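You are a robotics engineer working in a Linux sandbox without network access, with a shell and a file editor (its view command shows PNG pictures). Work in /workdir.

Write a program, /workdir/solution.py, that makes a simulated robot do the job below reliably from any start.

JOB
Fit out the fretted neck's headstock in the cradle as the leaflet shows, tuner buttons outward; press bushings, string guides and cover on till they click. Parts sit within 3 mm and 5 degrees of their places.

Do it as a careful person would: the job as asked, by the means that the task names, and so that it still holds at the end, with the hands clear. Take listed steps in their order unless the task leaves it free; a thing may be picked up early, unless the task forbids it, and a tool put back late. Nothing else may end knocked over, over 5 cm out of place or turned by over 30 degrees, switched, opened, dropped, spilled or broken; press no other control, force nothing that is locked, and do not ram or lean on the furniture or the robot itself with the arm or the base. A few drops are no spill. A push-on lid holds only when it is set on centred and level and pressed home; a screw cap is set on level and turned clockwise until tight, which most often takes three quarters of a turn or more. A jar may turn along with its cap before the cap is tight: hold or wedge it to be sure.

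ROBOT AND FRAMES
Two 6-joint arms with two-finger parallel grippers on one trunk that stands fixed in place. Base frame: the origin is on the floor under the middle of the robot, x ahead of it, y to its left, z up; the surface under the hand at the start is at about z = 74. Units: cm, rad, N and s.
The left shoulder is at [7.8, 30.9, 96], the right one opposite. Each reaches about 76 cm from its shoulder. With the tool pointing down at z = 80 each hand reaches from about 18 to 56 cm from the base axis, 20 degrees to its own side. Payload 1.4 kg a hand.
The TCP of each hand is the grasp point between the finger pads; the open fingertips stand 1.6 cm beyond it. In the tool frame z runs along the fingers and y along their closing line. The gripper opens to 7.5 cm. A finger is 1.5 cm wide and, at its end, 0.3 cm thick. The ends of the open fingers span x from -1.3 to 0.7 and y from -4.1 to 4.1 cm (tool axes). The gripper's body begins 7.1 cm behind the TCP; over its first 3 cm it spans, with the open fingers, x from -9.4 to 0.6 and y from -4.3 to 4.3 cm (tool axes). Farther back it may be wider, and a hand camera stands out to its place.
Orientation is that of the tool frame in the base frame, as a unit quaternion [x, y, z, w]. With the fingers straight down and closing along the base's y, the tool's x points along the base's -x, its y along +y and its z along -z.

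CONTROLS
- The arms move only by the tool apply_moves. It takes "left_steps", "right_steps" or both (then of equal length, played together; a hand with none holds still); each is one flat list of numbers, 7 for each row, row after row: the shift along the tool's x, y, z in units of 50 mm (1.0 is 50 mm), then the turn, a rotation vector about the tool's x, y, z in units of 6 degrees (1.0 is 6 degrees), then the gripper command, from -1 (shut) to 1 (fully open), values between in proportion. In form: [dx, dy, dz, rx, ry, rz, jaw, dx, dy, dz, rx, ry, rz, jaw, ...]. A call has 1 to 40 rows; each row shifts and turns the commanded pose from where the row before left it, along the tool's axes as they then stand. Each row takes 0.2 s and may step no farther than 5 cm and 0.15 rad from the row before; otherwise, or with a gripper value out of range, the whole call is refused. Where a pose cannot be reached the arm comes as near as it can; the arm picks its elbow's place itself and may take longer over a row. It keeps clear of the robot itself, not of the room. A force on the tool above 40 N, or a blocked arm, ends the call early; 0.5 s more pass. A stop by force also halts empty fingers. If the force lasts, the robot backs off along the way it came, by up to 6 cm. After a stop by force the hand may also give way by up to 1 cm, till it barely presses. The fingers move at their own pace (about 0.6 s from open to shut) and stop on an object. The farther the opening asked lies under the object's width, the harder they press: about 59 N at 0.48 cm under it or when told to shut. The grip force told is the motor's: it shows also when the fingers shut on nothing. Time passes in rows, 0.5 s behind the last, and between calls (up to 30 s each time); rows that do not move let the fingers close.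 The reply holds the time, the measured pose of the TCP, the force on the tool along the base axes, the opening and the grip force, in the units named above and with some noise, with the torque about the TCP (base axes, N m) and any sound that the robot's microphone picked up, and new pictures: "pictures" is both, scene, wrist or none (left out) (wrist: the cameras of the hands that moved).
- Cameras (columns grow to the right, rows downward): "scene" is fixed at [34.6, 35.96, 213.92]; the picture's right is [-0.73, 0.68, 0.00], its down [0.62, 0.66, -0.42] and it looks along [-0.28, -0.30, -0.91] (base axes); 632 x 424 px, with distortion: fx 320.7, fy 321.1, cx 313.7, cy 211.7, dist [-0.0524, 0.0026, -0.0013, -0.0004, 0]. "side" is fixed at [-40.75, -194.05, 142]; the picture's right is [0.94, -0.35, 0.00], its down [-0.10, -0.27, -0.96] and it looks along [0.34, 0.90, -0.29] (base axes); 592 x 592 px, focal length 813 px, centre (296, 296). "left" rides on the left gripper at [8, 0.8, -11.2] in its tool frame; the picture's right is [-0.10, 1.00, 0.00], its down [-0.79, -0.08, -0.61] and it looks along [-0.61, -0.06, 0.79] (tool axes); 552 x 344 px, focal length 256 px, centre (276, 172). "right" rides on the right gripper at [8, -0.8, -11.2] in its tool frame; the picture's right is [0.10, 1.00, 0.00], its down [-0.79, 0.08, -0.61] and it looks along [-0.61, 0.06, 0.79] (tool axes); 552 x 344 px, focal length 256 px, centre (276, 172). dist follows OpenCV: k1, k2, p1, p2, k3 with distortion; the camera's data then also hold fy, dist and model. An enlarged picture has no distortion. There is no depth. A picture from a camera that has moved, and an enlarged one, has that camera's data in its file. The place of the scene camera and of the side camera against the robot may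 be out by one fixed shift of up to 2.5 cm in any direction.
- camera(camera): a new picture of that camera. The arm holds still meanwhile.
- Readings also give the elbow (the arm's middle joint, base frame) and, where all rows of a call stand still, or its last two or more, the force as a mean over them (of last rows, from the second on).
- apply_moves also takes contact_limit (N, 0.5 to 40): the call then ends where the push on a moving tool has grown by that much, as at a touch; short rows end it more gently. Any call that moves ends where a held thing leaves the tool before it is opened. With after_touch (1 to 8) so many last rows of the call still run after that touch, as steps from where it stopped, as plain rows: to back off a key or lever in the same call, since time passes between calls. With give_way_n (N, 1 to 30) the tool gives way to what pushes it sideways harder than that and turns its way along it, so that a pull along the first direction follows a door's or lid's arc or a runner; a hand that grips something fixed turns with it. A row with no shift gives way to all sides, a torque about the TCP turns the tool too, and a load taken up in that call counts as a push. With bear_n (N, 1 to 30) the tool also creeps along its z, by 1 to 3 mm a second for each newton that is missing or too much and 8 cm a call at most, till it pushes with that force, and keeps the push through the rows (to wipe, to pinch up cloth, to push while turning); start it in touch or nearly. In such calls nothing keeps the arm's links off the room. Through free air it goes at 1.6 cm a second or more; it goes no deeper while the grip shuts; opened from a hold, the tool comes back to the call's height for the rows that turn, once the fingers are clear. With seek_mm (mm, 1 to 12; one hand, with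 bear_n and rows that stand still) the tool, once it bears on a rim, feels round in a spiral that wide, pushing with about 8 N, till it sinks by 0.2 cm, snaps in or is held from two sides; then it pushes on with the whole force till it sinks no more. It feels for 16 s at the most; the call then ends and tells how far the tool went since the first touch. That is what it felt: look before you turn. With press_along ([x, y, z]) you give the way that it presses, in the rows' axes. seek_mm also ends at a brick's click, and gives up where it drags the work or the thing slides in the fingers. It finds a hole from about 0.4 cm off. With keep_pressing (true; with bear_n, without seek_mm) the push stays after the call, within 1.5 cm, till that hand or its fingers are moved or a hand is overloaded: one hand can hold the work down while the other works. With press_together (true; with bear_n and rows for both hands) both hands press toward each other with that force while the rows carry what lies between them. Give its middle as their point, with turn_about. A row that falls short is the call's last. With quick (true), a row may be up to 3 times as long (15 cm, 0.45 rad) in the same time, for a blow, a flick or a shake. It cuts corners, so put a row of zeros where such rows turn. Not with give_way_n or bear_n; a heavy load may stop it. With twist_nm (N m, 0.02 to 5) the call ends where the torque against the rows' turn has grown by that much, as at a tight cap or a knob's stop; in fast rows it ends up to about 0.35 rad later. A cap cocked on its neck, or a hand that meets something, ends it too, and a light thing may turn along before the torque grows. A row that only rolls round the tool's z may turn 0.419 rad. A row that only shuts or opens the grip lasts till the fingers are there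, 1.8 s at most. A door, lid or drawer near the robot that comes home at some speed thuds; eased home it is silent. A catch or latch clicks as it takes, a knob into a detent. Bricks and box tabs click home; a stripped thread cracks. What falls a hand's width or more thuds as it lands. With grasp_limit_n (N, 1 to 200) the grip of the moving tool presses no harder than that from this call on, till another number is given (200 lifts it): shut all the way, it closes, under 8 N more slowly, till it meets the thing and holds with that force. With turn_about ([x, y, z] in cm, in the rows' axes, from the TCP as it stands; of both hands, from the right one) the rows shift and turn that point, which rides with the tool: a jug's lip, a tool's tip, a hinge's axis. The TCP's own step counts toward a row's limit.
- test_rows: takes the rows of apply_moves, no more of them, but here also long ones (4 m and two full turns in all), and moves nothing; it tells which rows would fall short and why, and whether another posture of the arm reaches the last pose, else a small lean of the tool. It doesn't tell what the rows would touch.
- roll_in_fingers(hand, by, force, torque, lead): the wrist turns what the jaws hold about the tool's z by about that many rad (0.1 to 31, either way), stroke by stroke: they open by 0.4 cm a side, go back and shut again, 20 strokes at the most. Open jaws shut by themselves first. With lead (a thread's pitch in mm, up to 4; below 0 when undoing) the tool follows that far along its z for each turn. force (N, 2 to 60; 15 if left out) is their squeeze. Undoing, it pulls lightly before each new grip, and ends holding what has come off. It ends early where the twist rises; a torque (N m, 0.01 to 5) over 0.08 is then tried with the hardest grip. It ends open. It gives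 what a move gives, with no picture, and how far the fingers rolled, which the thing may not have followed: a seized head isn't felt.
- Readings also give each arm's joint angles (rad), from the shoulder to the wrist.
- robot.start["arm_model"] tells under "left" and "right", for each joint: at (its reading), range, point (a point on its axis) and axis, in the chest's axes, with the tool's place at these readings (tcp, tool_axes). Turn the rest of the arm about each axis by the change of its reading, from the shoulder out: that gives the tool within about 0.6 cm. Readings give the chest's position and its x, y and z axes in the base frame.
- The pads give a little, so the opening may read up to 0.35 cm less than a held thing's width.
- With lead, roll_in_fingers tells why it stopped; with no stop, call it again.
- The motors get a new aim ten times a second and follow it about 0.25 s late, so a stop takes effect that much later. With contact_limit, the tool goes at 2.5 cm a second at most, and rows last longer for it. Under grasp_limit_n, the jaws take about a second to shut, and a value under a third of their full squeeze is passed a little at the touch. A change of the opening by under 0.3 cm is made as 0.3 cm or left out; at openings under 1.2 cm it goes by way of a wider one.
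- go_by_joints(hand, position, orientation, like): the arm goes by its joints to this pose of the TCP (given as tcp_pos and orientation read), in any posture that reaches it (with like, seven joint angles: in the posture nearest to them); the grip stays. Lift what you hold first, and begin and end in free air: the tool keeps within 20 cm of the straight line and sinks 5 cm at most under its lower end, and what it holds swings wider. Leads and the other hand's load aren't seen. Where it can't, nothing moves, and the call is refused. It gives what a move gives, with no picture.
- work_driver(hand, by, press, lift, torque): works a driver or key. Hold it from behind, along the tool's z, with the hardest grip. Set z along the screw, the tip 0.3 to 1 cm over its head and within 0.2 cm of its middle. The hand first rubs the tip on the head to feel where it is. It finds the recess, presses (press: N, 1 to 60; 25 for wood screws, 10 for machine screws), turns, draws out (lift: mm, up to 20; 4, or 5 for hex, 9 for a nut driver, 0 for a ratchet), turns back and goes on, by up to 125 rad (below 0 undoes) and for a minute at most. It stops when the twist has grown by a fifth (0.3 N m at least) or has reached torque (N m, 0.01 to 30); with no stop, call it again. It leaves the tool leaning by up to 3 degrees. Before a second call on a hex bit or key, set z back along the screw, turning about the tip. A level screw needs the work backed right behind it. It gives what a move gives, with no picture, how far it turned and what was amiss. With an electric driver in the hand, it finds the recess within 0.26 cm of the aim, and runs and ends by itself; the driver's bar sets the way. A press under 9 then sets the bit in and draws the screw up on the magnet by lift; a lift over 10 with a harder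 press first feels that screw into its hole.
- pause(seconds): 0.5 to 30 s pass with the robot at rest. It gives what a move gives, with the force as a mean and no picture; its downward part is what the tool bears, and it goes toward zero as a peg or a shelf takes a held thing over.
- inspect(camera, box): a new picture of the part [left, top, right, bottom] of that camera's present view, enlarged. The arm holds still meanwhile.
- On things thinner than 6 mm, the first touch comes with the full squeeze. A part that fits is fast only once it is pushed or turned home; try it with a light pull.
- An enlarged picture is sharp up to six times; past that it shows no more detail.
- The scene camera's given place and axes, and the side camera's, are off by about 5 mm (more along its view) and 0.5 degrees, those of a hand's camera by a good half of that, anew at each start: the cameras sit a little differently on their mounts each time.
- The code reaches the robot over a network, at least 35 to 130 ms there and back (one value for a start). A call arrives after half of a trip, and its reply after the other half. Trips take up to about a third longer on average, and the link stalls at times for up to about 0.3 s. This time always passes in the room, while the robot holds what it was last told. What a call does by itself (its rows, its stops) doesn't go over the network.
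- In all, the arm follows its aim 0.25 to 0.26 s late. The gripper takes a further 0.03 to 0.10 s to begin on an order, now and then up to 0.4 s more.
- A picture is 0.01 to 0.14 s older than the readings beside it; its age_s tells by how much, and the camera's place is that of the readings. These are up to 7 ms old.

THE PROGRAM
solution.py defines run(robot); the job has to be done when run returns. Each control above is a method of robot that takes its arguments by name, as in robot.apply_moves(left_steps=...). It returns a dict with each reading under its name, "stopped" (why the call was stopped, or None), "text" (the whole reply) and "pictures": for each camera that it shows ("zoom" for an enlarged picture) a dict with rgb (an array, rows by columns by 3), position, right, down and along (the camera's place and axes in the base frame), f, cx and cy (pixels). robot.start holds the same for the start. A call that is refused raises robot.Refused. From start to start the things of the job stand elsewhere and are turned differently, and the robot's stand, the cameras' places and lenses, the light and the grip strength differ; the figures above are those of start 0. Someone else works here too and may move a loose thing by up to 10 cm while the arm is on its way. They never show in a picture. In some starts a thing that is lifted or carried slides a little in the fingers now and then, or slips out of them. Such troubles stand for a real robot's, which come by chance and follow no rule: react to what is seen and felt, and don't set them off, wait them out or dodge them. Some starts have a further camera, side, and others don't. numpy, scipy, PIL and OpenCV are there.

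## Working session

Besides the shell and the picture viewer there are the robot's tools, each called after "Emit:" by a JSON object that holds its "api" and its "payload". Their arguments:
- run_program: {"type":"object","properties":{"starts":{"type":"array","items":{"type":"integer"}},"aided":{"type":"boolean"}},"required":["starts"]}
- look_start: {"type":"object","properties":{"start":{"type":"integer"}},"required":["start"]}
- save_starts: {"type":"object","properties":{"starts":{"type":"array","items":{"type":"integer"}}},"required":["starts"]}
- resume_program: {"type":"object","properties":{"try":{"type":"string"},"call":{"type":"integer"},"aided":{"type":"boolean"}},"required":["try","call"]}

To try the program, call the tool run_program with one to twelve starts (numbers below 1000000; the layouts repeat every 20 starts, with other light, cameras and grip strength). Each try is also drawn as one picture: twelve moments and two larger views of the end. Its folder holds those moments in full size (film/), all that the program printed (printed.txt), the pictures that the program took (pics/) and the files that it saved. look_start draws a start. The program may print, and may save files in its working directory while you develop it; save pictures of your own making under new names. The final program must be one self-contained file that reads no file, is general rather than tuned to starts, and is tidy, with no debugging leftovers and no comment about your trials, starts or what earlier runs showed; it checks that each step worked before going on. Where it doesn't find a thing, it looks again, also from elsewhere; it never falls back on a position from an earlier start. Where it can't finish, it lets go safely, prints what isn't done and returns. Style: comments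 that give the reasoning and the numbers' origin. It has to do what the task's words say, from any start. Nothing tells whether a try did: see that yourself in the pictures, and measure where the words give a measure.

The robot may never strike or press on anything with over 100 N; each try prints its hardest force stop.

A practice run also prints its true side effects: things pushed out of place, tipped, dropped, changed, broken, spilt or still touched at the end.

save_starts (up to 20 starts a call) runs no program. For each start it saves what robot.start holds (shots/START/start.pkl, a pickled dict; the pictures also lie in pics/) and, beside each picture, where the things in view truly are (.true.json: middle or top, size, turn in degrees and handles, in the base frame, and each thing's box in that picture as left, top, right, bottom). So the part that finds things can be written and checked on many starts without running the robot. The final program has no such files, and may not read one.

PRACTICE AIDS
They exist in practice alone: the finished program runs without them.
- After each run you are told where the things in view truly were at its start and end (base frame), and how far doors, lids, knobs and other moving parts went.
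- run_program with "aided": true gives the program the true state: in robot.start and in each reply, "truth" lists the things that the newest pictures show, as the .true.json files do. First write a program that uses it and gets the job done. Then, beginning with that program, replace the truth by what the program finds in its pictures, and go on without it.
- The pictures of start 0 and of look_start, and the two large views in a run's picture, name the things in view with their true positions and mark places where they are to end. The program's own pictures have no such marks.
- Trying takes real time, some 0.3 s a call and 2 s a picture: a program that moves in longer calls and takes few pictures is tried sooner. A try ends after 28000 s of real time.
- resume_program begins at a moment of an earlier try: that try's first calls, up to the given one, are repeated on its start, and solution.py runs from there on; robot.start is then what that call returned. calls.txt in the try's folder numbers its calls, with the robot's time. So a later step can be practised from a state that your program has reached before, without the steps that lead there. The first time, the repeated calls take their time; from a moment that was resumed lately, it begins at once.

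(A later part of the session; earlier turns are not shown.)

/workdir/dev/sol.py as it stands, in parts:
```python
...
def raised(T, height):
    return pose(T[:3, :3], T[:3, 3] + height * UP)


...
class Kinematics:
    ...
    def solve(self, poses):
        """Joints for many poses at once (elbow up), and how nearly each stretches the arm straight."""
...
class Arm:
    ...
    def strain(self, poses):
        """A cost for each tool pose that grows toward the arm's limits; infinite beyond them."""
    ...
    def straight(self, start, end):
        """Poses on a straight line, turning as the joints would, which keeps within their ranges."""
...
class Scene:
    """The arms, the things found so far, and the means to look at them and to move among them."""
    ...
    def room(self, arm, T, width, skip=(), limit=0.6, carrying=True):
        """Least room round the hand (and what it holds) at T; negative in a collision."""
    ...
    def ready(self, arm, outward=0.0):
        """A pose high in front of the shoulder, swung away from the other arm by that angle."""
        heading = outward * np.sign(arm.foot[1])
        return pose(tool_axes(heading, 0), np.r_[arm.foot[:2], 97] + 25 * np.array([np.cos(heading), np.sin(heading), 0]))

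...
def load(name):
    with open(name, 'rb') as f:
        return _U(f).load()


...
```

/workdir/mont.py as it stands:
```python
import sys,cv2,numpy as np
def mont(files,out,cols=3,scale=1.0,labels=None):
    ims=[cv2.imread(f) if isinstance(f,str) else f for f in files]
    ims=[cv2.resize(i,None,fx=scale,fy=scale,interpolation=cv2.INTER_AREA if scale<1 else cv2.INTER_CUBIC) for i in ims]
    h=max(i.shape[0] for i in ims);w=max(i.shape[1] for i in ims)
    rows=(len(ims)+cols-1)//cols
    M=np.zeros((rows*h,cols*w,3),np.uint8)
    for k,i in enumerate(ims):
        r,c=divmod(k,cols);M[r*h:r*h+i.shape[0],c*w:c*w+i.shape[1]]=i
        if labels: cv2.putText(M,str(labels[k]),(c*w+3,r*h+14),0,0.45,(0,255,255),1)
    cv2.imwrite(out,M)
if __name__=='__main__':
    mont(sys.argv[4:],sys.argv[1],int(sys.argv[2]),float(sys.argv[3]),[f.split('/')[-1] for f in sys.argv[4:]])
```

Emit:
{"api": "run_program", "payload": {"starts": [0,1,2,3,4,5,6,7,15,18], "aided": true}}

```text
start 0: the program ran to its end; ended at 128 s after 118 calls; force stops 0; side effects: none; picture: runs/014_start0/film.png
truly, at the start (base frame, cm): fretted neck middle [33.9, -36.1, 75.3], turned -88.0 degrees; machine head middle [33.2, 12.6, 75.9], turned 84.0 degrees; machine head middle [23.9, -0.7, 75.9], turned -11.0 degrees; machine head middle [28.1, 2.1, 75.9], turned 6.0 degrees; machine head middle [28.9, 7.5, 75.9], turned 118.0 degrees; machine head middle [38.9, 12.7, 75.9], turned 175.0 degrees; machine head middle [37.0, 7.5, 75.9], turned -92.0 degrees; slotted bone nut middle [27.6, 16.6, 74.6], turned -170.0 degrees; tuner bushing middle [53.2, 13.9, 76.0], turned 82.0 degrees; tuner bushing middle [33.0, 18.6, 74.6], turned -13.0 degrees; tuner bushing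 middle [30.5, 26.6, 74.6], turned 153.0 degrees; tuner bushing middle [47.9, 18.3, 76.0], turned -47.0 degrees; tuner bushing middle [35.8, -0.4, 74.6], turned -67.0 degrees; tuner bushing middle [38.4, 23.0, 74.6], turned 98.0 degrees; string guide middle [24.0, -15.7, 74.6], turned 45.0 degrees; string guide middle [50.2, 10.1, 74.5], turned -145.0 degrees
truly, at the end (base frame, cm): fretted neck middle [33.9, -36.1, 75.3], turned -88.0 degrees; machine head middle [33.2, 12.6, 75.9], turned 84.0 degrees; machine head middle [23.9, -0.7, 75.9], turned -11.0 degrees; machine head middle [28.1, 2.1, 75.9], turned 6.0 degrees; machine head middle [28.9, 7.5, 75.9], turned 118.0 degrees; machine head middle [38.9, 12.7, 75.9], turned 175.0 degrees; machine head middle [37.0, 7.5, 75.9], turned -92.0 degrees; slotted bone nut middle [27.6, 16.6, 74.6], turned -170.0 degrees; tuner bushing middle [53.2, 13.9, 76.0], turned 82.0 degrees; tuner bushing middle [33.0, 18.6, 74.6], turned -13.0 degrees; tuner bushing middle [30.5, 26.6, 74.6], turned 153.0 degrees; tuner bushing middle [47.9, 18.3, 76.0], turned -47.0 degrees; tuner bushing middle [35.8, -0.4, 74.6], turned -67.0 degrees; tuner bushing middle [38.4, 23.0, 74.6], turned 98.0 degrees; string guide middle [24.0, -15.7, 74.6], turned 45.0 degrees; string guide middle [50.2, 10.1, 74.5], turned -145.0 degrees

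start 1: the program ran to its end; ended at 126 s after 118 calls; force stops 0; side effects: none; picture: runs/014_start1/film.png
truly, at the start (base frame, cm): fretted neck middle [44.5, -25.0, 75.3], turned -89.0 degrees; machine head middle [39.0, 12.1, 75.9], turned -12.0 degrees; machine head middle [56.6, 35.7, 75.9], turned 48.0 degrees; machine head middle [36.0, -2.6, 75.9], turned -26.0 degrees; machine head middle [65.0, 35.6, 75.9], turned 130.0 degrees; machine head middle [43.5, 24.7, 75.9], turned 116.0 degrees; machine head middle [45.7, 31.4, 75.9], turned 167.0 degrees; slotted bone nut middle [61.3, 23.8, 76.0], turned -144.0 degrees; tuner bushing middle [37.4, 27.5, 74.6], turned -29.0 degrees; tuner bushing middle [40.8, 17.4, 74.6], turned -146.0 degrees; tuner bushing middle [46.4, 37.1, 74.6], turned -39.0 degrees; tuner bushing middle [57.6, 22.4, 76.0], turned -169.0 degrees; tuner bushing middle [34.9, 15.4, 74.6], turned -48.0 degrees; tuner bushing middle [44.5, 16.8, 74.6], turned -145.0 degrees; string guide middle [38.4, 21.2, 74.6], turned 159.0 degrees; string guide middle [35.8, 3.8, 74.6], turned -150.0 degrees
truly, at the end (base frame, cm): fretted neck middle [44.5, -25.0, 75.3], turned -89.0 degrees; machine head middle [39.0, 12.1, 75.9], turned -12.0 degrees; machine head middle [56.6, 35.7, 75.9], turned 48.0 degrees; machine head middle [36.0, -2.6, 75.9], turned -26.0 degrees; machine head middle [65.0, 35.6, 75.9], turned 130.0 degrees; machine head middle [43.5, 24.7, 75.9], turned 116.0 degrees; machine head middle [45.7, 31.4, 75.9], turned 167.0 degrees; slotted bone nut middle [61.3, 23.8, 76.0], turned -144.0 degrees; tuner bushing middle [37.4, 27.5, 74.6], turned -29.0 degrees; tuner bushing middle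 [40.8, 17.4, 74.6], turned -146.0 degrees; tuner bushing middle [46.4, 37.1, 74.6], turned -39.0 degrees; tuner bushing middle [57.6, 22.4, 76.0], turned -169.0 degrees; tuner bushing middle [34.9, 15.4, 74.6], turned -48.0 degrees; tuner bushing middle [44.5, 16.8, 74.6], turned -145.0 degrees; string guide middle [38.4, 21.2, 74.6], turned 159.0 degrees; string guide middle [35.8, 3.8, 74.6], turned -150.0 degrees

start 2: the program ran to its end; ended at 125 s after 118 calls; force stops 0; side effects: none; picture: runs/014_start2/film.png
truly, at the start (base frame, cm): fretted neck middle [39.0, -32.3, 75.3], turned -89.0 degrees; machine head middle [55.5, 31.0, 75.9], turned -21.0 degrees; machine head middle [38.3, 26.1, 75.9], turned -65.0 degrees; machine head middle [40.3, 13.4, 75.9], turned -89.0 degrees; machine head middle [45.9, 21.3, 75.9], turned 134.0 degrees; machine head middle [39.5, 17.6, 75.9], turned 77.0 degrees; machine head middle [45.0, 7.5, 75.9], turned 52.0 degrees; slotted bone nut middle [50.5, 31.7, 74.6], turned -154.0 degrees; tuner bushing middle [33.7, 16.4, 74.6], turned -119.0 degrees; tuner bushing middle [65.5, 29.7, 74.6], turned 37.0 degrees; tuner bushing middle [45.2, 12.7, 74.6], turned 90.0 degrees; tuner bushing middle [53.3, 27.0, 74.6], turned 20.0 degrees; string guide middle [60.7, 30.7, 74.6], turned 118.0 degrees; string guide middle [35.2, 21.7, 74.6], turned 147.0 degrees; truss rod cover middle [36.3, 6.6, 74.6], turned 48.0 degrees; neck cradle middle [57.8, -23.0, 76.2], turned -90.0 degrees
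truly, at the end (base frame, cm): fretted neck middle [39.0, -32.3, 75.3], turned -89.0 degrees; machine head middle [55.5, 31.0, 75.9], turned -21.0 degrees; machine head middle [38.3, 26.1, 75.9], turned -65.0 degrees; machine head middle [40.3, 13.4, 75.9], turned -89.0 degrees; machine head middle [45.9, 21.3, 75.9], turned 134.0 degrees; machine head middle [39.5, 17.6, 75.9], turned 77.0 degrees; machine head middle [45.0, 7.5, 75.9], turned 52.0 degrees; slotted bone nut middle [50.5, 31.7, 74.6], turned -154.0 degrees; tuner bushing middle [33.7, 16.4, 74.6], turned -119.0 degrees; tuner bushing middle [64.9, 14.1, 74.6], turned -173.0 degrees; tuner bushing middle [63.4, 24.6, 76.0], turned -54.0 degrees; tuner bushing middle [65.5, 29.7, 74.6], turned 37.0 degrees; tuner bushing middle [45.2, 12.7, 74.6], turned 90.0 degrees; tuner bushing middle [53.3, 27.0, 74.6], turned 20.0 degrees; string guide middle [60.7, 30.7, 74.6], turned 118.0 degrees; string guide middle [35.2, 21.7, 74.6], turned 147.0 degrees

start 3: the program ran to its end; ended at 142 s after 118 calls; force stops 0; side effects: none; picture: runs/014_start3/film.png
truly, at the start (base frame, cm): fretted neck middle [37.0, -34.5, 75.3], turned -90.0 degrees; machine head middle [38.5, 17.7, 75.9], turned 66.0 degrees; machine head middle [42.4, 25.8, 75.9], turned -34.0 degrees; machine head middle [40.6, 0.2, 75.9], turned 92.0 degrees; machine head middle [38.9, 11.4, 75.9], turned 117.0 degrees; machine head middle [28.7, 3.7, 75.9], turned 173.0 degrees; machine head middle [34.8, 6.7, 75.9], turned 86.0 degrees; slotted bone nut middle [55.0, 14.4, 76.0], turned 6.0 degrees; tuner bushing middle [58.5, 23.5, 74.6], turned -115.0 degrees; tuner bushing middle [29.6, 26.5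, 74.6], turned 173.0 degrees; tuner bushing middle [34.1, 0.7, 74.6], turned 164.0 degrees; tuner bushing middle [43.5, -5.9, 74.6], turned 27.0 degrees; tuner bushing middle [31.0, 23.1, 74.6], turned 84.0 degrees; tuner bushing middle [50.6, 11.7, 76.0], turned -117.0 degrees; string guide middle [50.8, 24.9, 74.6], turned 147.0 degrees; string guide middle [42.9, 5.1, 74.6], turned 65.0 degrees
truly, at the end (base frame, cm): fretted neck middle [37.0, -34.5, 75.3], turned -90.0 degrees; machine head middle [38.5, 17.7, 75.9], turned 66.0 degrees; machine head middle [42.4, 25.8, 75.9], turned -34.0 degrees; machine head middle [40.6, 0.2, 75.9], turned 92.0 degrees; machine head middle [38.9, 11.4, 75.9], turned 117.0 degrees; machine head middle [28.7, 3.7, 75.9], turned 173.0 degrees; machine head middle [34.8, 6.7, 75.9], turned 86.0 degrees; slotted bone nut middle [55.0, 14.4, 76.0], turned 6.0 degrees; tuner bushing middle [58.5, 23.5, 74.6], turned -115.0 degrees; tuner bushing middle [34.1, 0.7, 74.6], turned 164.0 degrees; tuner bushing middle [43.5, -5.9, 74.6], turned 27.0 degrees; tuner bushing middle [50.6, 11.7, 76.0], turned -117.0 degrees; string guide middle [50.8, 24.9, 74.6], turned 147.0 degrees; string guide middle [42.9, 5.1, 74.6], turned 65.0 degrees; truss rod cover middle [60.4, 12.2, 76.0], turned -135.0 degrees; neck cradle middle [52.8, -28.0, 76.2], turned -90.0 degrees

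start 4: the program ran to its end; ended at 121 s after 118 calls; force stops 0; side effects: none; picture: runs/014_start4/film.png
truly, at the start (base frame, cm): fretted neck middle [43.0, -30.9, 75.3], turned -89.0 degrees; machine head middle [41.3, 23.2, 75.9], turned -118.0 degrees; machine head middle [41.9, 17.1, 75.9], turned 80.0 degrees; machine head middle [46.9, 24.6, 75.9], turned -15.0 degrees; machine head middle [45.4, 32.0, 75.9], turned 156.0 degrees; machine head middle [43.5, 10.3, 75.9], turned -119.0 degrees; machine head middle [36.6, 12.3, 75.9], turned 98.0 degrees; slotted bone nut middle [37.9, 29.9, 74.6], turned -116.0 degrees; tuner bushing middle [49.8, 29.6, 74.6], turned -167.0 degrees; tuner bushing middle [62.0, 30.5, 74.6], turned -73.0 degrees; tuner bushing middle [43.1, 5.6, 74.6], turned 91.0 degrees; tuner bushing middle [58.4, 33.7, 74.6], turned -63.0 degrees; tuner bushing middle [66.3, 17.2, 76.0], turned -115.0 degrees; tuner bushing middle [50.7, 16.3, 74.6], turned 51.0 degrees; string guide middle [54.5, 30.2, 74.6], turned -10.0 degrees; string guide middle [62.1, 14.0, 74.6], turned -19.0 degrees
truly, at the end (base frame, cm): fretted neck middle [43.0, -30.9, 75.3], turned -89.0 degrees; machine head middle [41.3, 23.2, 75.9], turned -118.0 degrees; machine head middle [41.9, 17.1, 75.9], turned 80.0 degrees; machine head middle [46.9, 24.6, 75.9], turned -15.0 degrees; machine head middle [45.4, 32.0, 75.9], turned 156.0 degrees; machine head middle [43.5, 10.3, 75.9], turned -119.0 degrees; machine head middle [36.6, 12.3, 75.9], turned 98.0 degrees; slotted bone nut middle [37.9, 29.9, 74.6], turned -116.0 degrees; tuner bushing middle [49.8, 29.6, 74.6], turned -167.0 degrees; tuner bushing middle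 [62.0, 30.5, 74.6], turned -73.0 degrees; tuner bushing middle [43.1, 5.6, 74.6], turned 91.0 degrees; tuner bushing middle [58.4, 33.7, 74.6], turned -63.0 degrees; tuner bushing middle [66.3, 17.2, 76.0], turned -115.0 degrees; tuner bushing middle [50.7, 16.3, 74.6], turned 51.0 degrees; string guide middle [54.5, 30.2, 74.6], turned -10.0 degrees; string guide middle [62.1, 14.0, 74.6], turned -19.0 degrees

start 5: the program ran to its end; ended at 142 s after 122 calls; force stops 0; side effects: none; picture: runs/014_start5/film.png
truly, at the start (base frame, cm): fretted neck middle [25.8, -31.1, 75.3], turned -89.0 degrees; machine head middle [29.2, 25.6, 75.9], turned 142.0 degrees; machine head middle [20.7, 22.3, 75.9], turned 112.0 degrees; machine head middle [22.0, 30.7, 75.9], turned -176.0 degrees; machine head middle [23.8, 13.4, 75.9], turned -47.0 degrees; machine head middle [36.6, 29.4, 75.9], turned 90.0 degrees; machine head middle [48.1, 32.2, 75.9], turned -149.0 degrees; slotted bone nut middle [47.0, 25.2, 76.0], turned 86.0 degrees; tuner bushing middle [33.4, -5.0, 74.6], turned -178.0 degrees; tuner bushing middle [29.4, 7.6, 74.6], turned -77.0 degrees; tuner bushing middle [43.3, 33.5, 74.6], turned 149.0 degrees; tuner bushing middle [34.6, 20.9, 74.6], turned 32.0 degrees; tuner bushing middle [33.0, 8.8, 74.6], turned -154.0 degrees; tuner bushing middle [25.0, 6.9, 74.6], turned 77.0 degrees; string guide middle [45.0, 14.3, 74.6], turned 160.0 degrees; string guide middle [29.3, 16.7, 74.6], turned 36.0 degrees
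truly, at the end (base frame, cm): fretted neck middle [25.8, -31.1, 75.3], turned -89.0 degrees; machine head middle [29.2, 25.6, 75.9], turned 142.0 degrees; machine head middle [20.7, 22.3, 75.9], turned 112.0 degrees; machine head middle [22.0, 30.7, 75.9], turned -176.0 degrees; machine head middle [23.8, 13.4, 75.9], turned -47.0 degrees; machine head middle [36.6, 29.4, 75.9], turned 90.0 degrees; machine head middle [48.1, 32.2, 75.9], turned -149.0 degrees; slotted bone nut middle [47.0, 25.2, 76.0], turned 86.0 degrees; tuner bushing middle [33.4, -5.0, 74.6], turned -178.0 degrees; tuner bushing middle [29.4, 7.6, 74.6], turned -77.0 degrees; tuner bushing middle [33.0, 8.8, 74.6], turned -154.0 degrees; tuner bushing middle [25.0, 6.9, 74.6], turned 77.0 degrees; string guide middle [45.0, 14.3, 74.6], turned 160.0 degrees; string guide middle [29.3, 16.7, 74.6], turned 36.0 degrees; truss rod cover middle [29.7, 3.6, 74.6], turned 0.0 degrees; bushing block middle [44.2, 21.0, 75.1], turned -90.0 degrees

start 6: the program ran to its end; ended at 133 s after 118 calls; force stops 0; side effects: none; picture: runs/014_start6/film.png
truly, at the start (base frame, cm): fretted neck middle [31.9, -40.8, 75.3], turned -85.0 degrees; machine head middle [33.1, 18.3, 75.9], turned -153.0 degrees; machine head middle [26.6, 12.2, 75.9], turned 179.0 degrees; machine head middle [27.1, 6.4, 75.9], turned -69.0 degrees; machine head middle [32.8, -0.2, 75.9], turned 69.0 degrees; machine head middle [43.7, 24.8, 75.9], turned -84.0 degrees; machine head middle [34.5, 6.8, 75.9], turned -87.0 degrees; slotted bone nut middle [40.1, 15.3, 76.0], turned -136.0 degrees; tuner bushing middle [51.8, 27.9, 74.6], turned 131.0 degrees; tuner bushing middle [24.9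, 25.8, 74.6], turned 115.0 degrees; tuner bushing middle [43.3, 28.6, 74.6], turned -76.0 degrees; tuner bushing middle [46.1, 10.4, 76.0], turned 46.0 degrees; tuner bushing middle [26.5, 21.1, 74.6], turned 33.0 degrees; tuner bushing middle [55.6, 23.4, 74.6], turned 35.0 degrees; string guide middle [50.2, 22.8, 74.6], turned -167.0 degrees; string guide middle [38.7, 22.9, 74.6], turned -172.0 degrees
truly, at the end (base frame, cm): fretted neck middle [31.9, -40.8, 75.3], turned -85.0 degrees; machine head middle [33.1, 18.3, 75.9], turned -153.0 degrees; machine head middle [26.6, 12.2, 75.9], turned 179.0 degrees; machine head middle [27.1, 6.4, 75.9], turned -69.0 degrees; machine head middle [32.8, -0.2, 75.9], turned 69.0 degrees; machine head middle [43.7, 24.8, 75.9], turned -84.0 degrees; machine head middle [34.5, 6.8, 75.9], turned -87.0 degrees; slotted bone nut middle [40.1, 15.3, 76.0], turned -136.0 degrees; tuner bushing middle [51.8, 27.9, 74.6], turned 131.0 degrees; tuner bushing middle [24.9, 25.8, 74.6], turned 115.0 degrees; tuner bushing middle [43.3, 28.6, 74.6], turned -76.0 degrees; tuner bushing middle [46.1, 10.4, 76.0], turned 46.0 degrees; tuner bushing middle [26.5, 21.1, 74.6], turned 33.0 degrees; tuner bushing middle [55.6, 23.4, 74.6], turned 35.0 degrees; string guide middle [50.2, 22.8, 74.6], turned -167.0 degrees; string guide middle [38.7, 22.9, 74.6], turned -172.0 degrees

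start 7: the program ran to its end; ended at 5 s after 2 calls; force stops 0; side effects: none; picture: runs/014_start7/film.png
truly, at the start (base frame, cm): fretted neck middle [27.8, -42.4, 75.3], turned -94.0 degrees; machine head middle [26.7, 11.5, 75.9], turned 160.0 degrees; machine head middle [29.7, 4.4, 75.9], turned 80.0 degrees; machine head middle [25.9, 18.3, 75.9], turned -86.0 degrees; machine head middle [21.7, 3.6, 75.9], turned 89.0 degrees; machine head middle [46.3, 21.2, 75.9], turned -85.0 degrees; machine head middle [32.5, 9.4, 75.9], turned 87.0 degrees; slotted bone nut middle [49.4, 7.2, 76.0], turned -124.0 degrees; tuner bushing middle [25.1, -5.1, 74.6], turned -4.0 degrees; tuner bushing middle [33.3, 14.0, 74.6], turned -77.0 degrees; tuner bushing middle [30.7, -6.8, 74.6], turned -177.0 degrees; tuner bushing middle [35.2, 23.7, 74.6], turned 71.0 degrees; tuner bushing middle [20.2, 19.4, 74.6], turned -166.0 degrees; tuner bushing middle [29.8, -2.5, 74.6], turned 172.0 degrees; string guide middle [40.5, 21.9, 74.6], turned 17.0 degrees; string guide middle [45.6, 3.8, 74.6], turned 162.0 degrees
truly, at the end (base frame, cm): fretted neck middle [27.8, -42.4, 75.3], turned -94.0 degrees; machine head middle [26.7, 11.5, 75.9], turned 160.0 degrees; machine head middle [29.7, 4.4, 75.9], turned 80.0 degrees; machine head middle [25.9, 18.3, 75.9], turned -86.0 degrees; machine head middle [21.7, 3.6, 75.9], turned 89.0 degrees; machine head middle [46.3, 21.2, 75.9], turned -85.0 degrees; machine head middle [32.5, 9.4, 75.9], turned 87.0 degrees; slotted bone nut middle [49.4, 7.2, 76.0], turned -124.0 degrees; tuner bushing middle [25.1, -5.1, 74.6], turned -4.0 degrees; tuner bushing middle [33.3, 14.0, 74.6], turned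 -77.0 degrees; tuner bushing middle [30.7, -6.8, 74.6], turned -177.0 degrees; tuner bushing middle [35.2, 23.7, 74.6], turned 71.0 degrees; tuner bushing middle [20.2, 19.4, 74.6], turned -166.0 degrees; tuner bushing middle [29.8, -2.5, 74.6], turned 172.0 degrees; string guide middle [45.6, 3.8, 74.6], turned 162.0 degrees; truss rod cover middle [42.9, 12.8, 76.1], turned 77.0 degrees
setback no clear way for the left arm

start 15: the program ran to its end; ended at 133 s after 118 calls; force stops 0; side effects: none; picture: runs/014_start15/film.png
truly, at the start (base frame, cm): fretted neck middle [32.0, -24.5, 75.3], turned -90.0 degrees; machine head middle [26.3, 26.5, 75.9], turned 20.0 degrees; machine head middle [41.9, 38.2, 75.9], turned 100.0 degrees; machine head middle [30.0, 13.4, 75.9], turned -8.0 degrees; machine head middle [36.7, 28.6, 75.9], turned 77.0 degrees; machine head middle [25.7, 33.3, 75.9], turned 77.0 degrees; machine head middle [35.2, 11.3, 75.9], turned -89.0 degrees; slotted bone nut middle [35.6, 18.2, 74.6], turned 60.0 degrees; tuner bushing middle [42.5, 25.5, 76.0], turned 147.0 degrees; tuner bushing middle [25.9, 12.4, 74.6], turned -180.0 degrees; tuner bushing middle [38.4, 4.2, 74.6], turned -116.0 degrees; tuner bushing middle [38.3, -5.0, 74.6], turned 35.0 degrees; tuner bushing middle [43.4, 21.4, 76.0], turned 2.0 degrees; tuner bushing middle [55.2, 35.4, 74.6], turned 70.0 degrees; truss rod cover middle [52.1, 21.2, 76.0], turned -23.0 degrees; bushing block middle [49.2, 26.0, 75.1], turned -90.0 degrees
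truly, at the end (base frame, cm): fretted neck middle [32.0, -24.5, 75.3], turned -90.0 degrees; machine head middle [26.3, 26.5, 75.9], turned 20.0 degrees; machine head middle [41.9, 38.2, 75.9], turned 100.0 degrees; machine head middle [30.0, 13.4, 75.9], turned -8.0 degrees; machine head middle [36.7, 28.6, 75.9], turned 77.0 degrees; machine head middle [25.7, 33.3, 75.9], turned 77.0 degrees; machine head middle [35.2, 11.3, 75.9], turned -89.0 degrees; slotted bone nut middle [35.6, 18.2, 74.6], turned 60.0 degrees; tuner bushing middle [42.5, 25.5, 76.0], turned 147.0 degrees; tuner bushing middle [25.9, 12.4, 74.6], turned -180.0 degrees; tuner bushing middle [38.4, 4.2, 74.6], turned -116.0 degrees; tuner bushing middle [38.3, -5.0, 74.6], turned 35.0 degrees; tuner bushing middle [43.4, 21.4, 76.0], turned 2.0 degrees; tuner bushing middle [55.2, 35.4, 74.6], turned 70.0 degrees; string guide middle [25.3, -2.2, 74.6], turned -92.0 degrees; string guide middle [30.9, 35.3, 74.6], turned -26.0 degrees

start 18: the program ran to its end; ended at 123 s after 118 calls; force stops 0; side effects: none; picture: runs/014_start18/film.png
truly, at the start (base frame, cm): fretted neck middle [40.0, -31.3, 75.3], turned -89.0 degrees; machine head middle [33.3, 14.2, 75.9], turned -126.0 degrees; machine head middle [33.1, 30.5, 75.9], turned -35.0 degrees; machine head middle [35.9, 5.0, 75.9], turned -162.0 degrees; machine head middle [56.9, 30.6, 75.9], turned -18.0 degrees; machine head middle [32.2, -13.2, 75.9], turned -178.0 degrees; machine head middle [41.9, 12.6, 75.9], turned 125.0 degrees; slotted bone nut middle [38.7, 26.5, 74.6], turned 180.0 degrees; tuner bushing middle [31.1, 24.2, 74.6], turned 121.0 degrees; tuner bushing middle [33.0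, 0.1, 74.6], turned -74.0 degrees; tuner bushing middle [55.8, 15.0, 74.7], turned -160.0 degrees; tuner bushing middle [28.7, 20.5, 74.6], turned 150.0 degrees; tuner bushing middle [46.5, 30.9, 74.6], turned -2.0 degrees; tuner bushing middle [42.9, 5.2, 74.6], turned 59.0 degrees; string guide middle [41.2, 17.8, 74.6], turned 2.0 degrees; string guide middle [36.9, 20.8, 74.6], turned 96.0 degrees
truly, at the end (base frame, cm): fretted neck middle [40.0, -31.3, 75.3], turned -89.0 degrees; machine head middle [33.3, 14.2, 75.9], turned -126.0 degrees; machine head middle [33.1, 30.5, 75.9], turned -35.0 degrees; machine head middle [35.9, 5.0, 75.9], turned -162.0 degrees; machine head middle [56.9, 30.6, 75.9], turned -18.0 degrees; machine head middle [32.2, -13.2, 75.9], turned -178.0 degrees; machine head middle [41.9, 12.6, 75.9], turned 125.0 degrees; slotted bone nut middle [38.7, 26.5, 74.6], turned 180.0 degrees; tuner bushing middle [31.1, 24.2, 74.6], turned 121.0 degrees; tuner bushing middle [33.0, 0.1, 74.6], turned -74.0 degrees; tuner bushing middle [55.8, 15.0, 74.7], turned -160.0 degrees; tuner bushing middle [28.7, 20.5, 74.6], turned 150.0 degrees; tuner bushing middle [46.5, 30.9, 74.6], turned -2.0 degrees; tuner bushing middle [42.9, 5.2, 74.6], turned 59.0 degrees; string guide middle [41.2, 17.8, 74.6], turned 2.0 degrees; string guide middle [36.9, 20.8, 74.6], turned 96.0 degrees
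```

```bash
cd /workdir && cat runs/014_start6/log.txt; for s in 0 1 2 3 4 5 15 18; do tail -5 runs/014_start$s/log.txt | cut -c1-150; done; cat > dev/d7.py <<'E'
import sys; sys.path.insert(0,'/workdir'); sys.path.insert(0,'/workdir/dev')
from sol import *
f=open('/workdir/runs/014_start7/replies.pkl','rb')
for i in range(2):
    r=pickle.load(f); print(r[1],r[3]['text'][:700])
st=pickle.load(open('/workdir/shots/7/start.pkl','rb')); print(st['left_tcp_pos'],st['right_tcp_pos'])
E
python3 dev/d7.py
```

```text
[c18 p6 cpu1] cradle [48.748 -2.355 74.004] yaw 87.5 sd [0.687 0.444 0.03  0.05  0.05  1.114]
[c18 p6 cpu1] block [50.978 16.767 74.007] yaw 87.5 sd [1.5   1.5   0.03  0.05  0.05  4.974]
[c18 p6 cpu1] neck [43.504 17.921 73.993] yaw 88.1 sd [0.591 0.538 0.03  0.05  0.05  1.101]
[c18 p6 cpu1] left zero [ 0.92   0.577 -0.612 -0.668  2.808 -3.661] mount [ 0.049 -0.048 -0.451  0.053 -0.068  0.021]
[c18 p6 cpu1] right zero [ 0.578  0.749 -0.91  -0.159 -0.648 -0.36 ] mount [ 0.055 -0.097 -0.837  0.314 -0.057  0.279]
[c62 p16 cpu2] cradle [48.455 -2.891 74.049] yaw 89.6 sd [0.319 0.209 0.025 0.049 0.048 0.394]
[c62 p16 cpu2] block [47.331 14.09  73.997] yaw 92.1 sd [0.316 0.248 0.026 0.049 0.048 0.399]
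[c62 p16 cpu2] neck [42.43  17.115 73.959] yaw 90.3 sd [0.291 0.269 0.028 0.05  0.049 0.402]
[c62 p16 cpu2] left zero [ 1.379  2.629 -0.486 -0.83   2.504 -1.652] mount [ 0.079 -0.105 -0.402 -0.181 -0.19   0.   ]
[c62 p16 cpu2] right zero [-0.579  1.353 -2.296  1.82  -0.855 -3.125] mount [ 0.076 -0.041 -0.814  0.541 -0.136  0.202]
[c66 p17 cpu2] tile [53.426 23.777 74.039] left [None, False, None]
[c70 p18 cpu2] tile [40.627 23.86  74.037] left [None, True, False]
[c74 p19 cpu2] tile [27.827 23.942 74.035] left [None, None, None]
[c78 p20 cpu2] tile [27.76  13.517 74.039] left [None, None, True]
[c82 p21 cpu3] tile [40.56  13.435 74.041] left [True, False, False]
[c86 p22 cpu3] tile [53.359 13.352 74.043] left [False, False, False]
[c90 p23 cpu3] tile [53.292  2.928 74.047] left [False, True, None]
[c94 p24 cpu3] tile [40.492  3.01  74.045] left [False, True, False]
[c98 p25 cpu3] tile [27.693  3.092 74.043] left [None, None, True]
[c102 p26 cpu3] tile [27.626 -7.332 74.047] left [None, None, True]
[c106 p27 cpu3] tile [40.425 -7.415 74.049] left [False, None, True]
[c110 p28 cpu3] tile [53.225 -7.497 74.051] left [False, None, False]
[c114 p29 cpu3] tile [ 40.358 -17.84   74.053] right [None, None, True]
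[c118 p30 cpu3] tile [ 27.558 -17.757  74.051] right [None, None, True]
[c118 p30 cpu3] cradle [48.188 -1.948 74.025] yaw 90.6 sd [0.25  0.168 0.025 0.048 0.048 0.319]
[c118 p30 cpu3] block [46.786 15.004 74.002] yaw 93.2 sd [0.244 0.167 0.026 0.048 0.048 0.32 ]
[c118 p30 cpu3] neck [41.641 17.904 73.978] yaw 91.5 sd [0.234 0.162 0.027 0.049 0.048 0.3  ]
[c118 p30 cpu3] left zero [ 1.183  1.484  0.363 -0.922  2.942 -0.996] mount [ 0.043 -0.151 -0.431 -0.373 -0.041  0.018]
[c118 p30 cpu3] right zero [ 0.361  1.707 -2.539  2.133 -0.731 -3.086] mount [ 0.058 -0.052 -0.812  0.501 -0.066  0.238]
[c118 p30 cpu4] cradle [46.819 -3.109 73.998] yaw 90.2 sd [0.192 0.122 0.021 0.046 0.045 0.218]
[c118 p30 cpu4] block [48.177 16.105 73.944] yaw 89.9 sd [0.196 0.126 0.025 0.048 0.048 0.239]
[c118 p30 cpu4] neck [ 32.191 -11.876  74.048] yaw 91.7 sd [0.152 0.135 0.023 0.047 0.047 0.225]
[c118 p30 cpu4] left zero [ 0.574  0.462 -0.129  2.279  2.34   1.702] mount [ 0.158 -0.38   0.573 -0.063  0.214 -0.039]
[c118 p30 cpu4] right zero [ 0.513 -0.359  0.494  1.469  0.573 -1.772] mount [ 0.139  0.157 -0.174 -0.042  0.026 -0.194]
[c118 p30 cpu4] cradle [58.091  7.858 73.975] yaw 91.6 sd [0.24  0.126 0.021 0.046 0.045 0.231]
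[c118 p30 cpu4] block [58.885 26.641 74.007] yaw 91.2 sd [0.246 0.148 0.026 0.048 0.048 0.278]
[c118 p30 cpu4] neck [44.664 -0.096 74.018] yaw 92.0 sd [0.198 0.129 0.023 0.047 0.046 0.236]
[c118 p30 cpu4] left zero [-2.081 -0.223  0.375  0.481 -2.671  0.381] mount [ 0.01   0.057  0.4    0.151  0.25  -0.145]
[c118 p30 cpu4] right zero [ 1.051 -0.803  0.804 -3.704  0.07  -0.098] mount [ 0.043 -0.126  0.309  0.211  0.16  -0.073]
[c118 p30 cpu3] cradle [57.952  1.37  73.99 ] yaw 89.4 sd [0.241 0.123 0.021 0.046 0.045 0.228]
[c118 p30 cpu3] block [59.692 20.547 73.966] yaw 89.1 sd [0.246 0.139 0.025 0.048 0.048 0.253]
[c118 p30 cpu3] neck [38.666 -8.368 74.039] yaw 90.1 sd [0.185 0.132 0.025 0.048 0.047 0.232]
[c118 p30 cpu3] left zero [ 0.612  0.225 -0.047 -1.048 -0.037 -1.818] mount [-0.164 -0.134 -0.071  0.007 -0.042 -0.103]
[c118 p30 cpu3] right zero [-0.711 -0.956  0.917 -0.597 -1.217 -0.123] mount [ 0.319  0.097 -0.121  0.089 -0.086  0.029]
[c118 p30 cpu4] cradle [53.101 -3.238 74.007] yaw 89.5 sd [0.223 0.127 0.021 0.046 0.045 0.228]
[c118 p30 cpu4] block [54.675 15.959 73.96 ] yaw 89.4 sd [0.227 0.136 0.024 0.048 0.048 0.247]
[c118 p30 cpu4] neck [ 37.183 -10.215  74.026] yaw 89.5 sd [0.176 0.134 0.023 0.047 0.047 0.235]
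[c118 p30 cpu4] left zero [ 0.296 -0.08  -0.027 -1.446 -0.544 -5.127] mount [-0.121 -0.068 -0.177 -0.245  0.009 -0.083]
[c118 p30 cpu4] right zero [-0.796 -1.159  0.941 -0.99  -2.365 -0.135] mount [-0.134 -0.118  0.275  0.157  0.031 -0.095]
[c118 p30 cpu3] cradle [58.775  1.811 73.983] yaw 90.0 sd [0.265 0.133 0.021 0.045 0.045 0.244]
[c118 p30 cpu3] block [60.183 21.019 73.983] yaw 89.9 sd [0.269 0.142 0.025 0.047 0.048 0.265]
[c118 p30 cpu3] neck [43.587 -6.732 74.028] yaw 90.5 sd [0.213 0.145 0.024 0.047 0.047 0.25 ]
[c118 p30 cpu3] left zero [ 0.647  0.348 -0.76  -1.469  1.587 -1.952] mount [ 0.388 -0.116 -0.17  -0.021  0.098 -0.201]
[c118 p30 cpu3] right zero [-0.593 -0.318  0.293 -2.354 -1.603 -4.967] mount [-0.028 -0.148 -0.35   0.144 -0.103 -0.186]
[c122 p30 cpu4] cradle [42.759  1.568 74.038] yaw 89.4 sd [0.217 0.143 0.023 0.047 0.046 0.264]
[c122 p30 cpu4] block [44.386 20.77  73.931] yaw 89.2 sd [0.221 0.146 0.024 0.047 0.048 0.272]
[c122 p30 cpu4] neck [45.947  4.283 74.005] yaw 90.1 sd [0.229 0.146 0.026 0.05  0.049 0.317]
[c122 p30 cpu4] left zero [ 0.754 -0.316  0.414 -1.3    0.372 -2.194] mount [-0.099  0.11  -0.024 -0.204  0.105 -0.063]
[c122 p30 cpu4] right zero [-1.341  0.367 -0.172  1.284 -0.812  0.983] mount [-0.385 -0.066 -0.352  0.499  0.09   0.406]
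[c118 p30 cpu3] cradle [47.119  6.15  73.99 ] yaw 89.0 sd [0.189 0.113 0.021 0.046 0.045 0.211]
[c118 p30 cpu3] block [48.85  25.31  73.968] yaw 88.9 sd [0.193 0.136 0.025 0.048 0.048 0.235]
[c118 p30 cpu3] neck [31.133 -0.633 74.029] yaw 89.0 sd [0.15  0.114 0.024 0.048 0.047 0.218]
[c118 p30 cpu3] left zero [ 0.742  0.267  0.25   0.214 -0.549 -2.278] mount [ 0.05  -0.207  0.338 -0.197  0.214 -0.036]
[c118 p30 cpu3] right zero [-1.122 -0.127  0.759  2.252  0.424  1.025] mount [ 0.039  0.388  0.117  0.063 -0.014 -0.261]
[c118 p30 cpu3] cradle [52.992  1.58  74.   ] yaw 89.7 sd [0.221 0.123 0.021 0.045 0.044 0.226]
[c118 p30 cpu3] block [54.47  20.778 73.966] yaw 89.7 sd [0.225 0.134 0.025 0.048 0.048 0.248]
[c118 p30 cpu3] neck [39.725 -7.272 74.026] yaw 90.6 sd [0.181 0.133 0.023 0.047 0.047 0.232]
[c118 p30 cpu3] left zero [ 0.307 -0.209  0.162 -0.844  0.367  1.823] mount [-0.188  0.096  0.505  0.059  0.07  -0.244]
[c118 p30 cpu3] right zero [ 0.362 -0.759  0.695 -0.977  0.976 -1.457] mount [-0.099  0.293 -0.015  0.14  -0.013  0.07 ]
test_rows every row is in reach
apply_moves time_s: 4.8
left_tcp_pos: [24.72, 11.11, 102.29]
left_orientation: [0.008, 1.0, -0.006, -0.002]
left_contact_force: [1.1, -0.6, -0.3]
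left_moment: [-0.03, -0.02, 0.01]
left_width: 7.5
left_finger_force: 0.1
left_joint angles: [0.681, 0.11, 0.0, 1.539, 1.487, 1.559, 0.665]
left_elbow: [9.81, 26.89, 122.21]
right_tcp_pos: [24.94, -46.16, 96.68]
right_orientation: [0.34, 0.94, -0.006, -0.01]
right_contact_force: [1.2, -1.3, -0.7]
right_moment: [-0.07, 0.03, 0.02]
right_width: 7.5
right_finger_force: 0.0
right_joint angles: [-0.695, 0.093, 0.0, 1.784, 1.279, 1.588, 0.0]
right_elbow: [9.4, -32.8, 122.3]
right joints allow a turn about the tool's z of: [2.094, -2.094]
chest position: [-0.02, -0.0,
[24.72, 11.12, 102.29] [30.97, -12.06, 96.1]
```

```bash
cd /workdir && cat > dev/d7.py <<'E'
import sys; sys.path.insert(0,'/workdir'); sys.path.insert(0,'/workdir/dev')
from sol import *
class FakeRobot:
    def __init__(s,st): s.start=st
st=pickle.load(open('/workdir/shots/7/start.pkl','rb')); S=Scene(FakeRobot(st)); arm=S.arms[0]
g=raised(S.ready(arm),3); P=[arm.tool]+arm.straight(arm.tool,g)
print(arm.strain(P),[round(S.room(arm,p,7.5),2) for p in P]); print(arm.kin.solve(np.array(P))[0].round(2)); print(arm.kin.limits.round(2))
E
python3 dev/d7.py; python3 mont.py v/a.png 4 0.44 runs/014_start5/ov/00[5-9].jpg runs/014_start6/ov/005.jpg runs/014_start0/ov/00[5-9].jpg runs/014_start0/ov/01[0-9].jpg runs/014_start0/ov/02[0-2].jpg
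```

```text
[       inf        inf        inf        inf        inf 0.75396738
 0.7216675  0.6913857  0.66373001 0.63961789] [0.6, 0.6, 0.6, 0.6, 0.6, 0.6, 0.6, 0.6, 0.6, 0.6]
[[ 0.68  0.11  1.54  1.49  1.56  0.66]
 [ 0.61  0.08  1.58  1.48  1.56  0.6 ]
 [ 0.54  0.06  1.62  1.46  1.56  0.52]
 [ 0.46  0.04  1.64  1.45  1.56  0.45]
 [ 0.38  0.03  1.66  1.44  1.56  0.37]
 [ 0.3   0.03  1.68  1.43  1.57  0.3 ]
 [ 0.22  0.03  1.68  1.42  1.57  0.22]
 [ 0.15  0.04  1.68  1.42  1.57  0.14]
 [ 0.07  0.06  1.67  1.41  1.57  0.07]
 [-0.    0.08  1.66  1.4   1.57 -0.  ]]
[[-2.58  3.02]
 [-1.54  2.06]
 [ 0.03  3.05]
 [-1.54  1.54]
 [ 0.03  3.11]
 [-2.06  2.06]]
```

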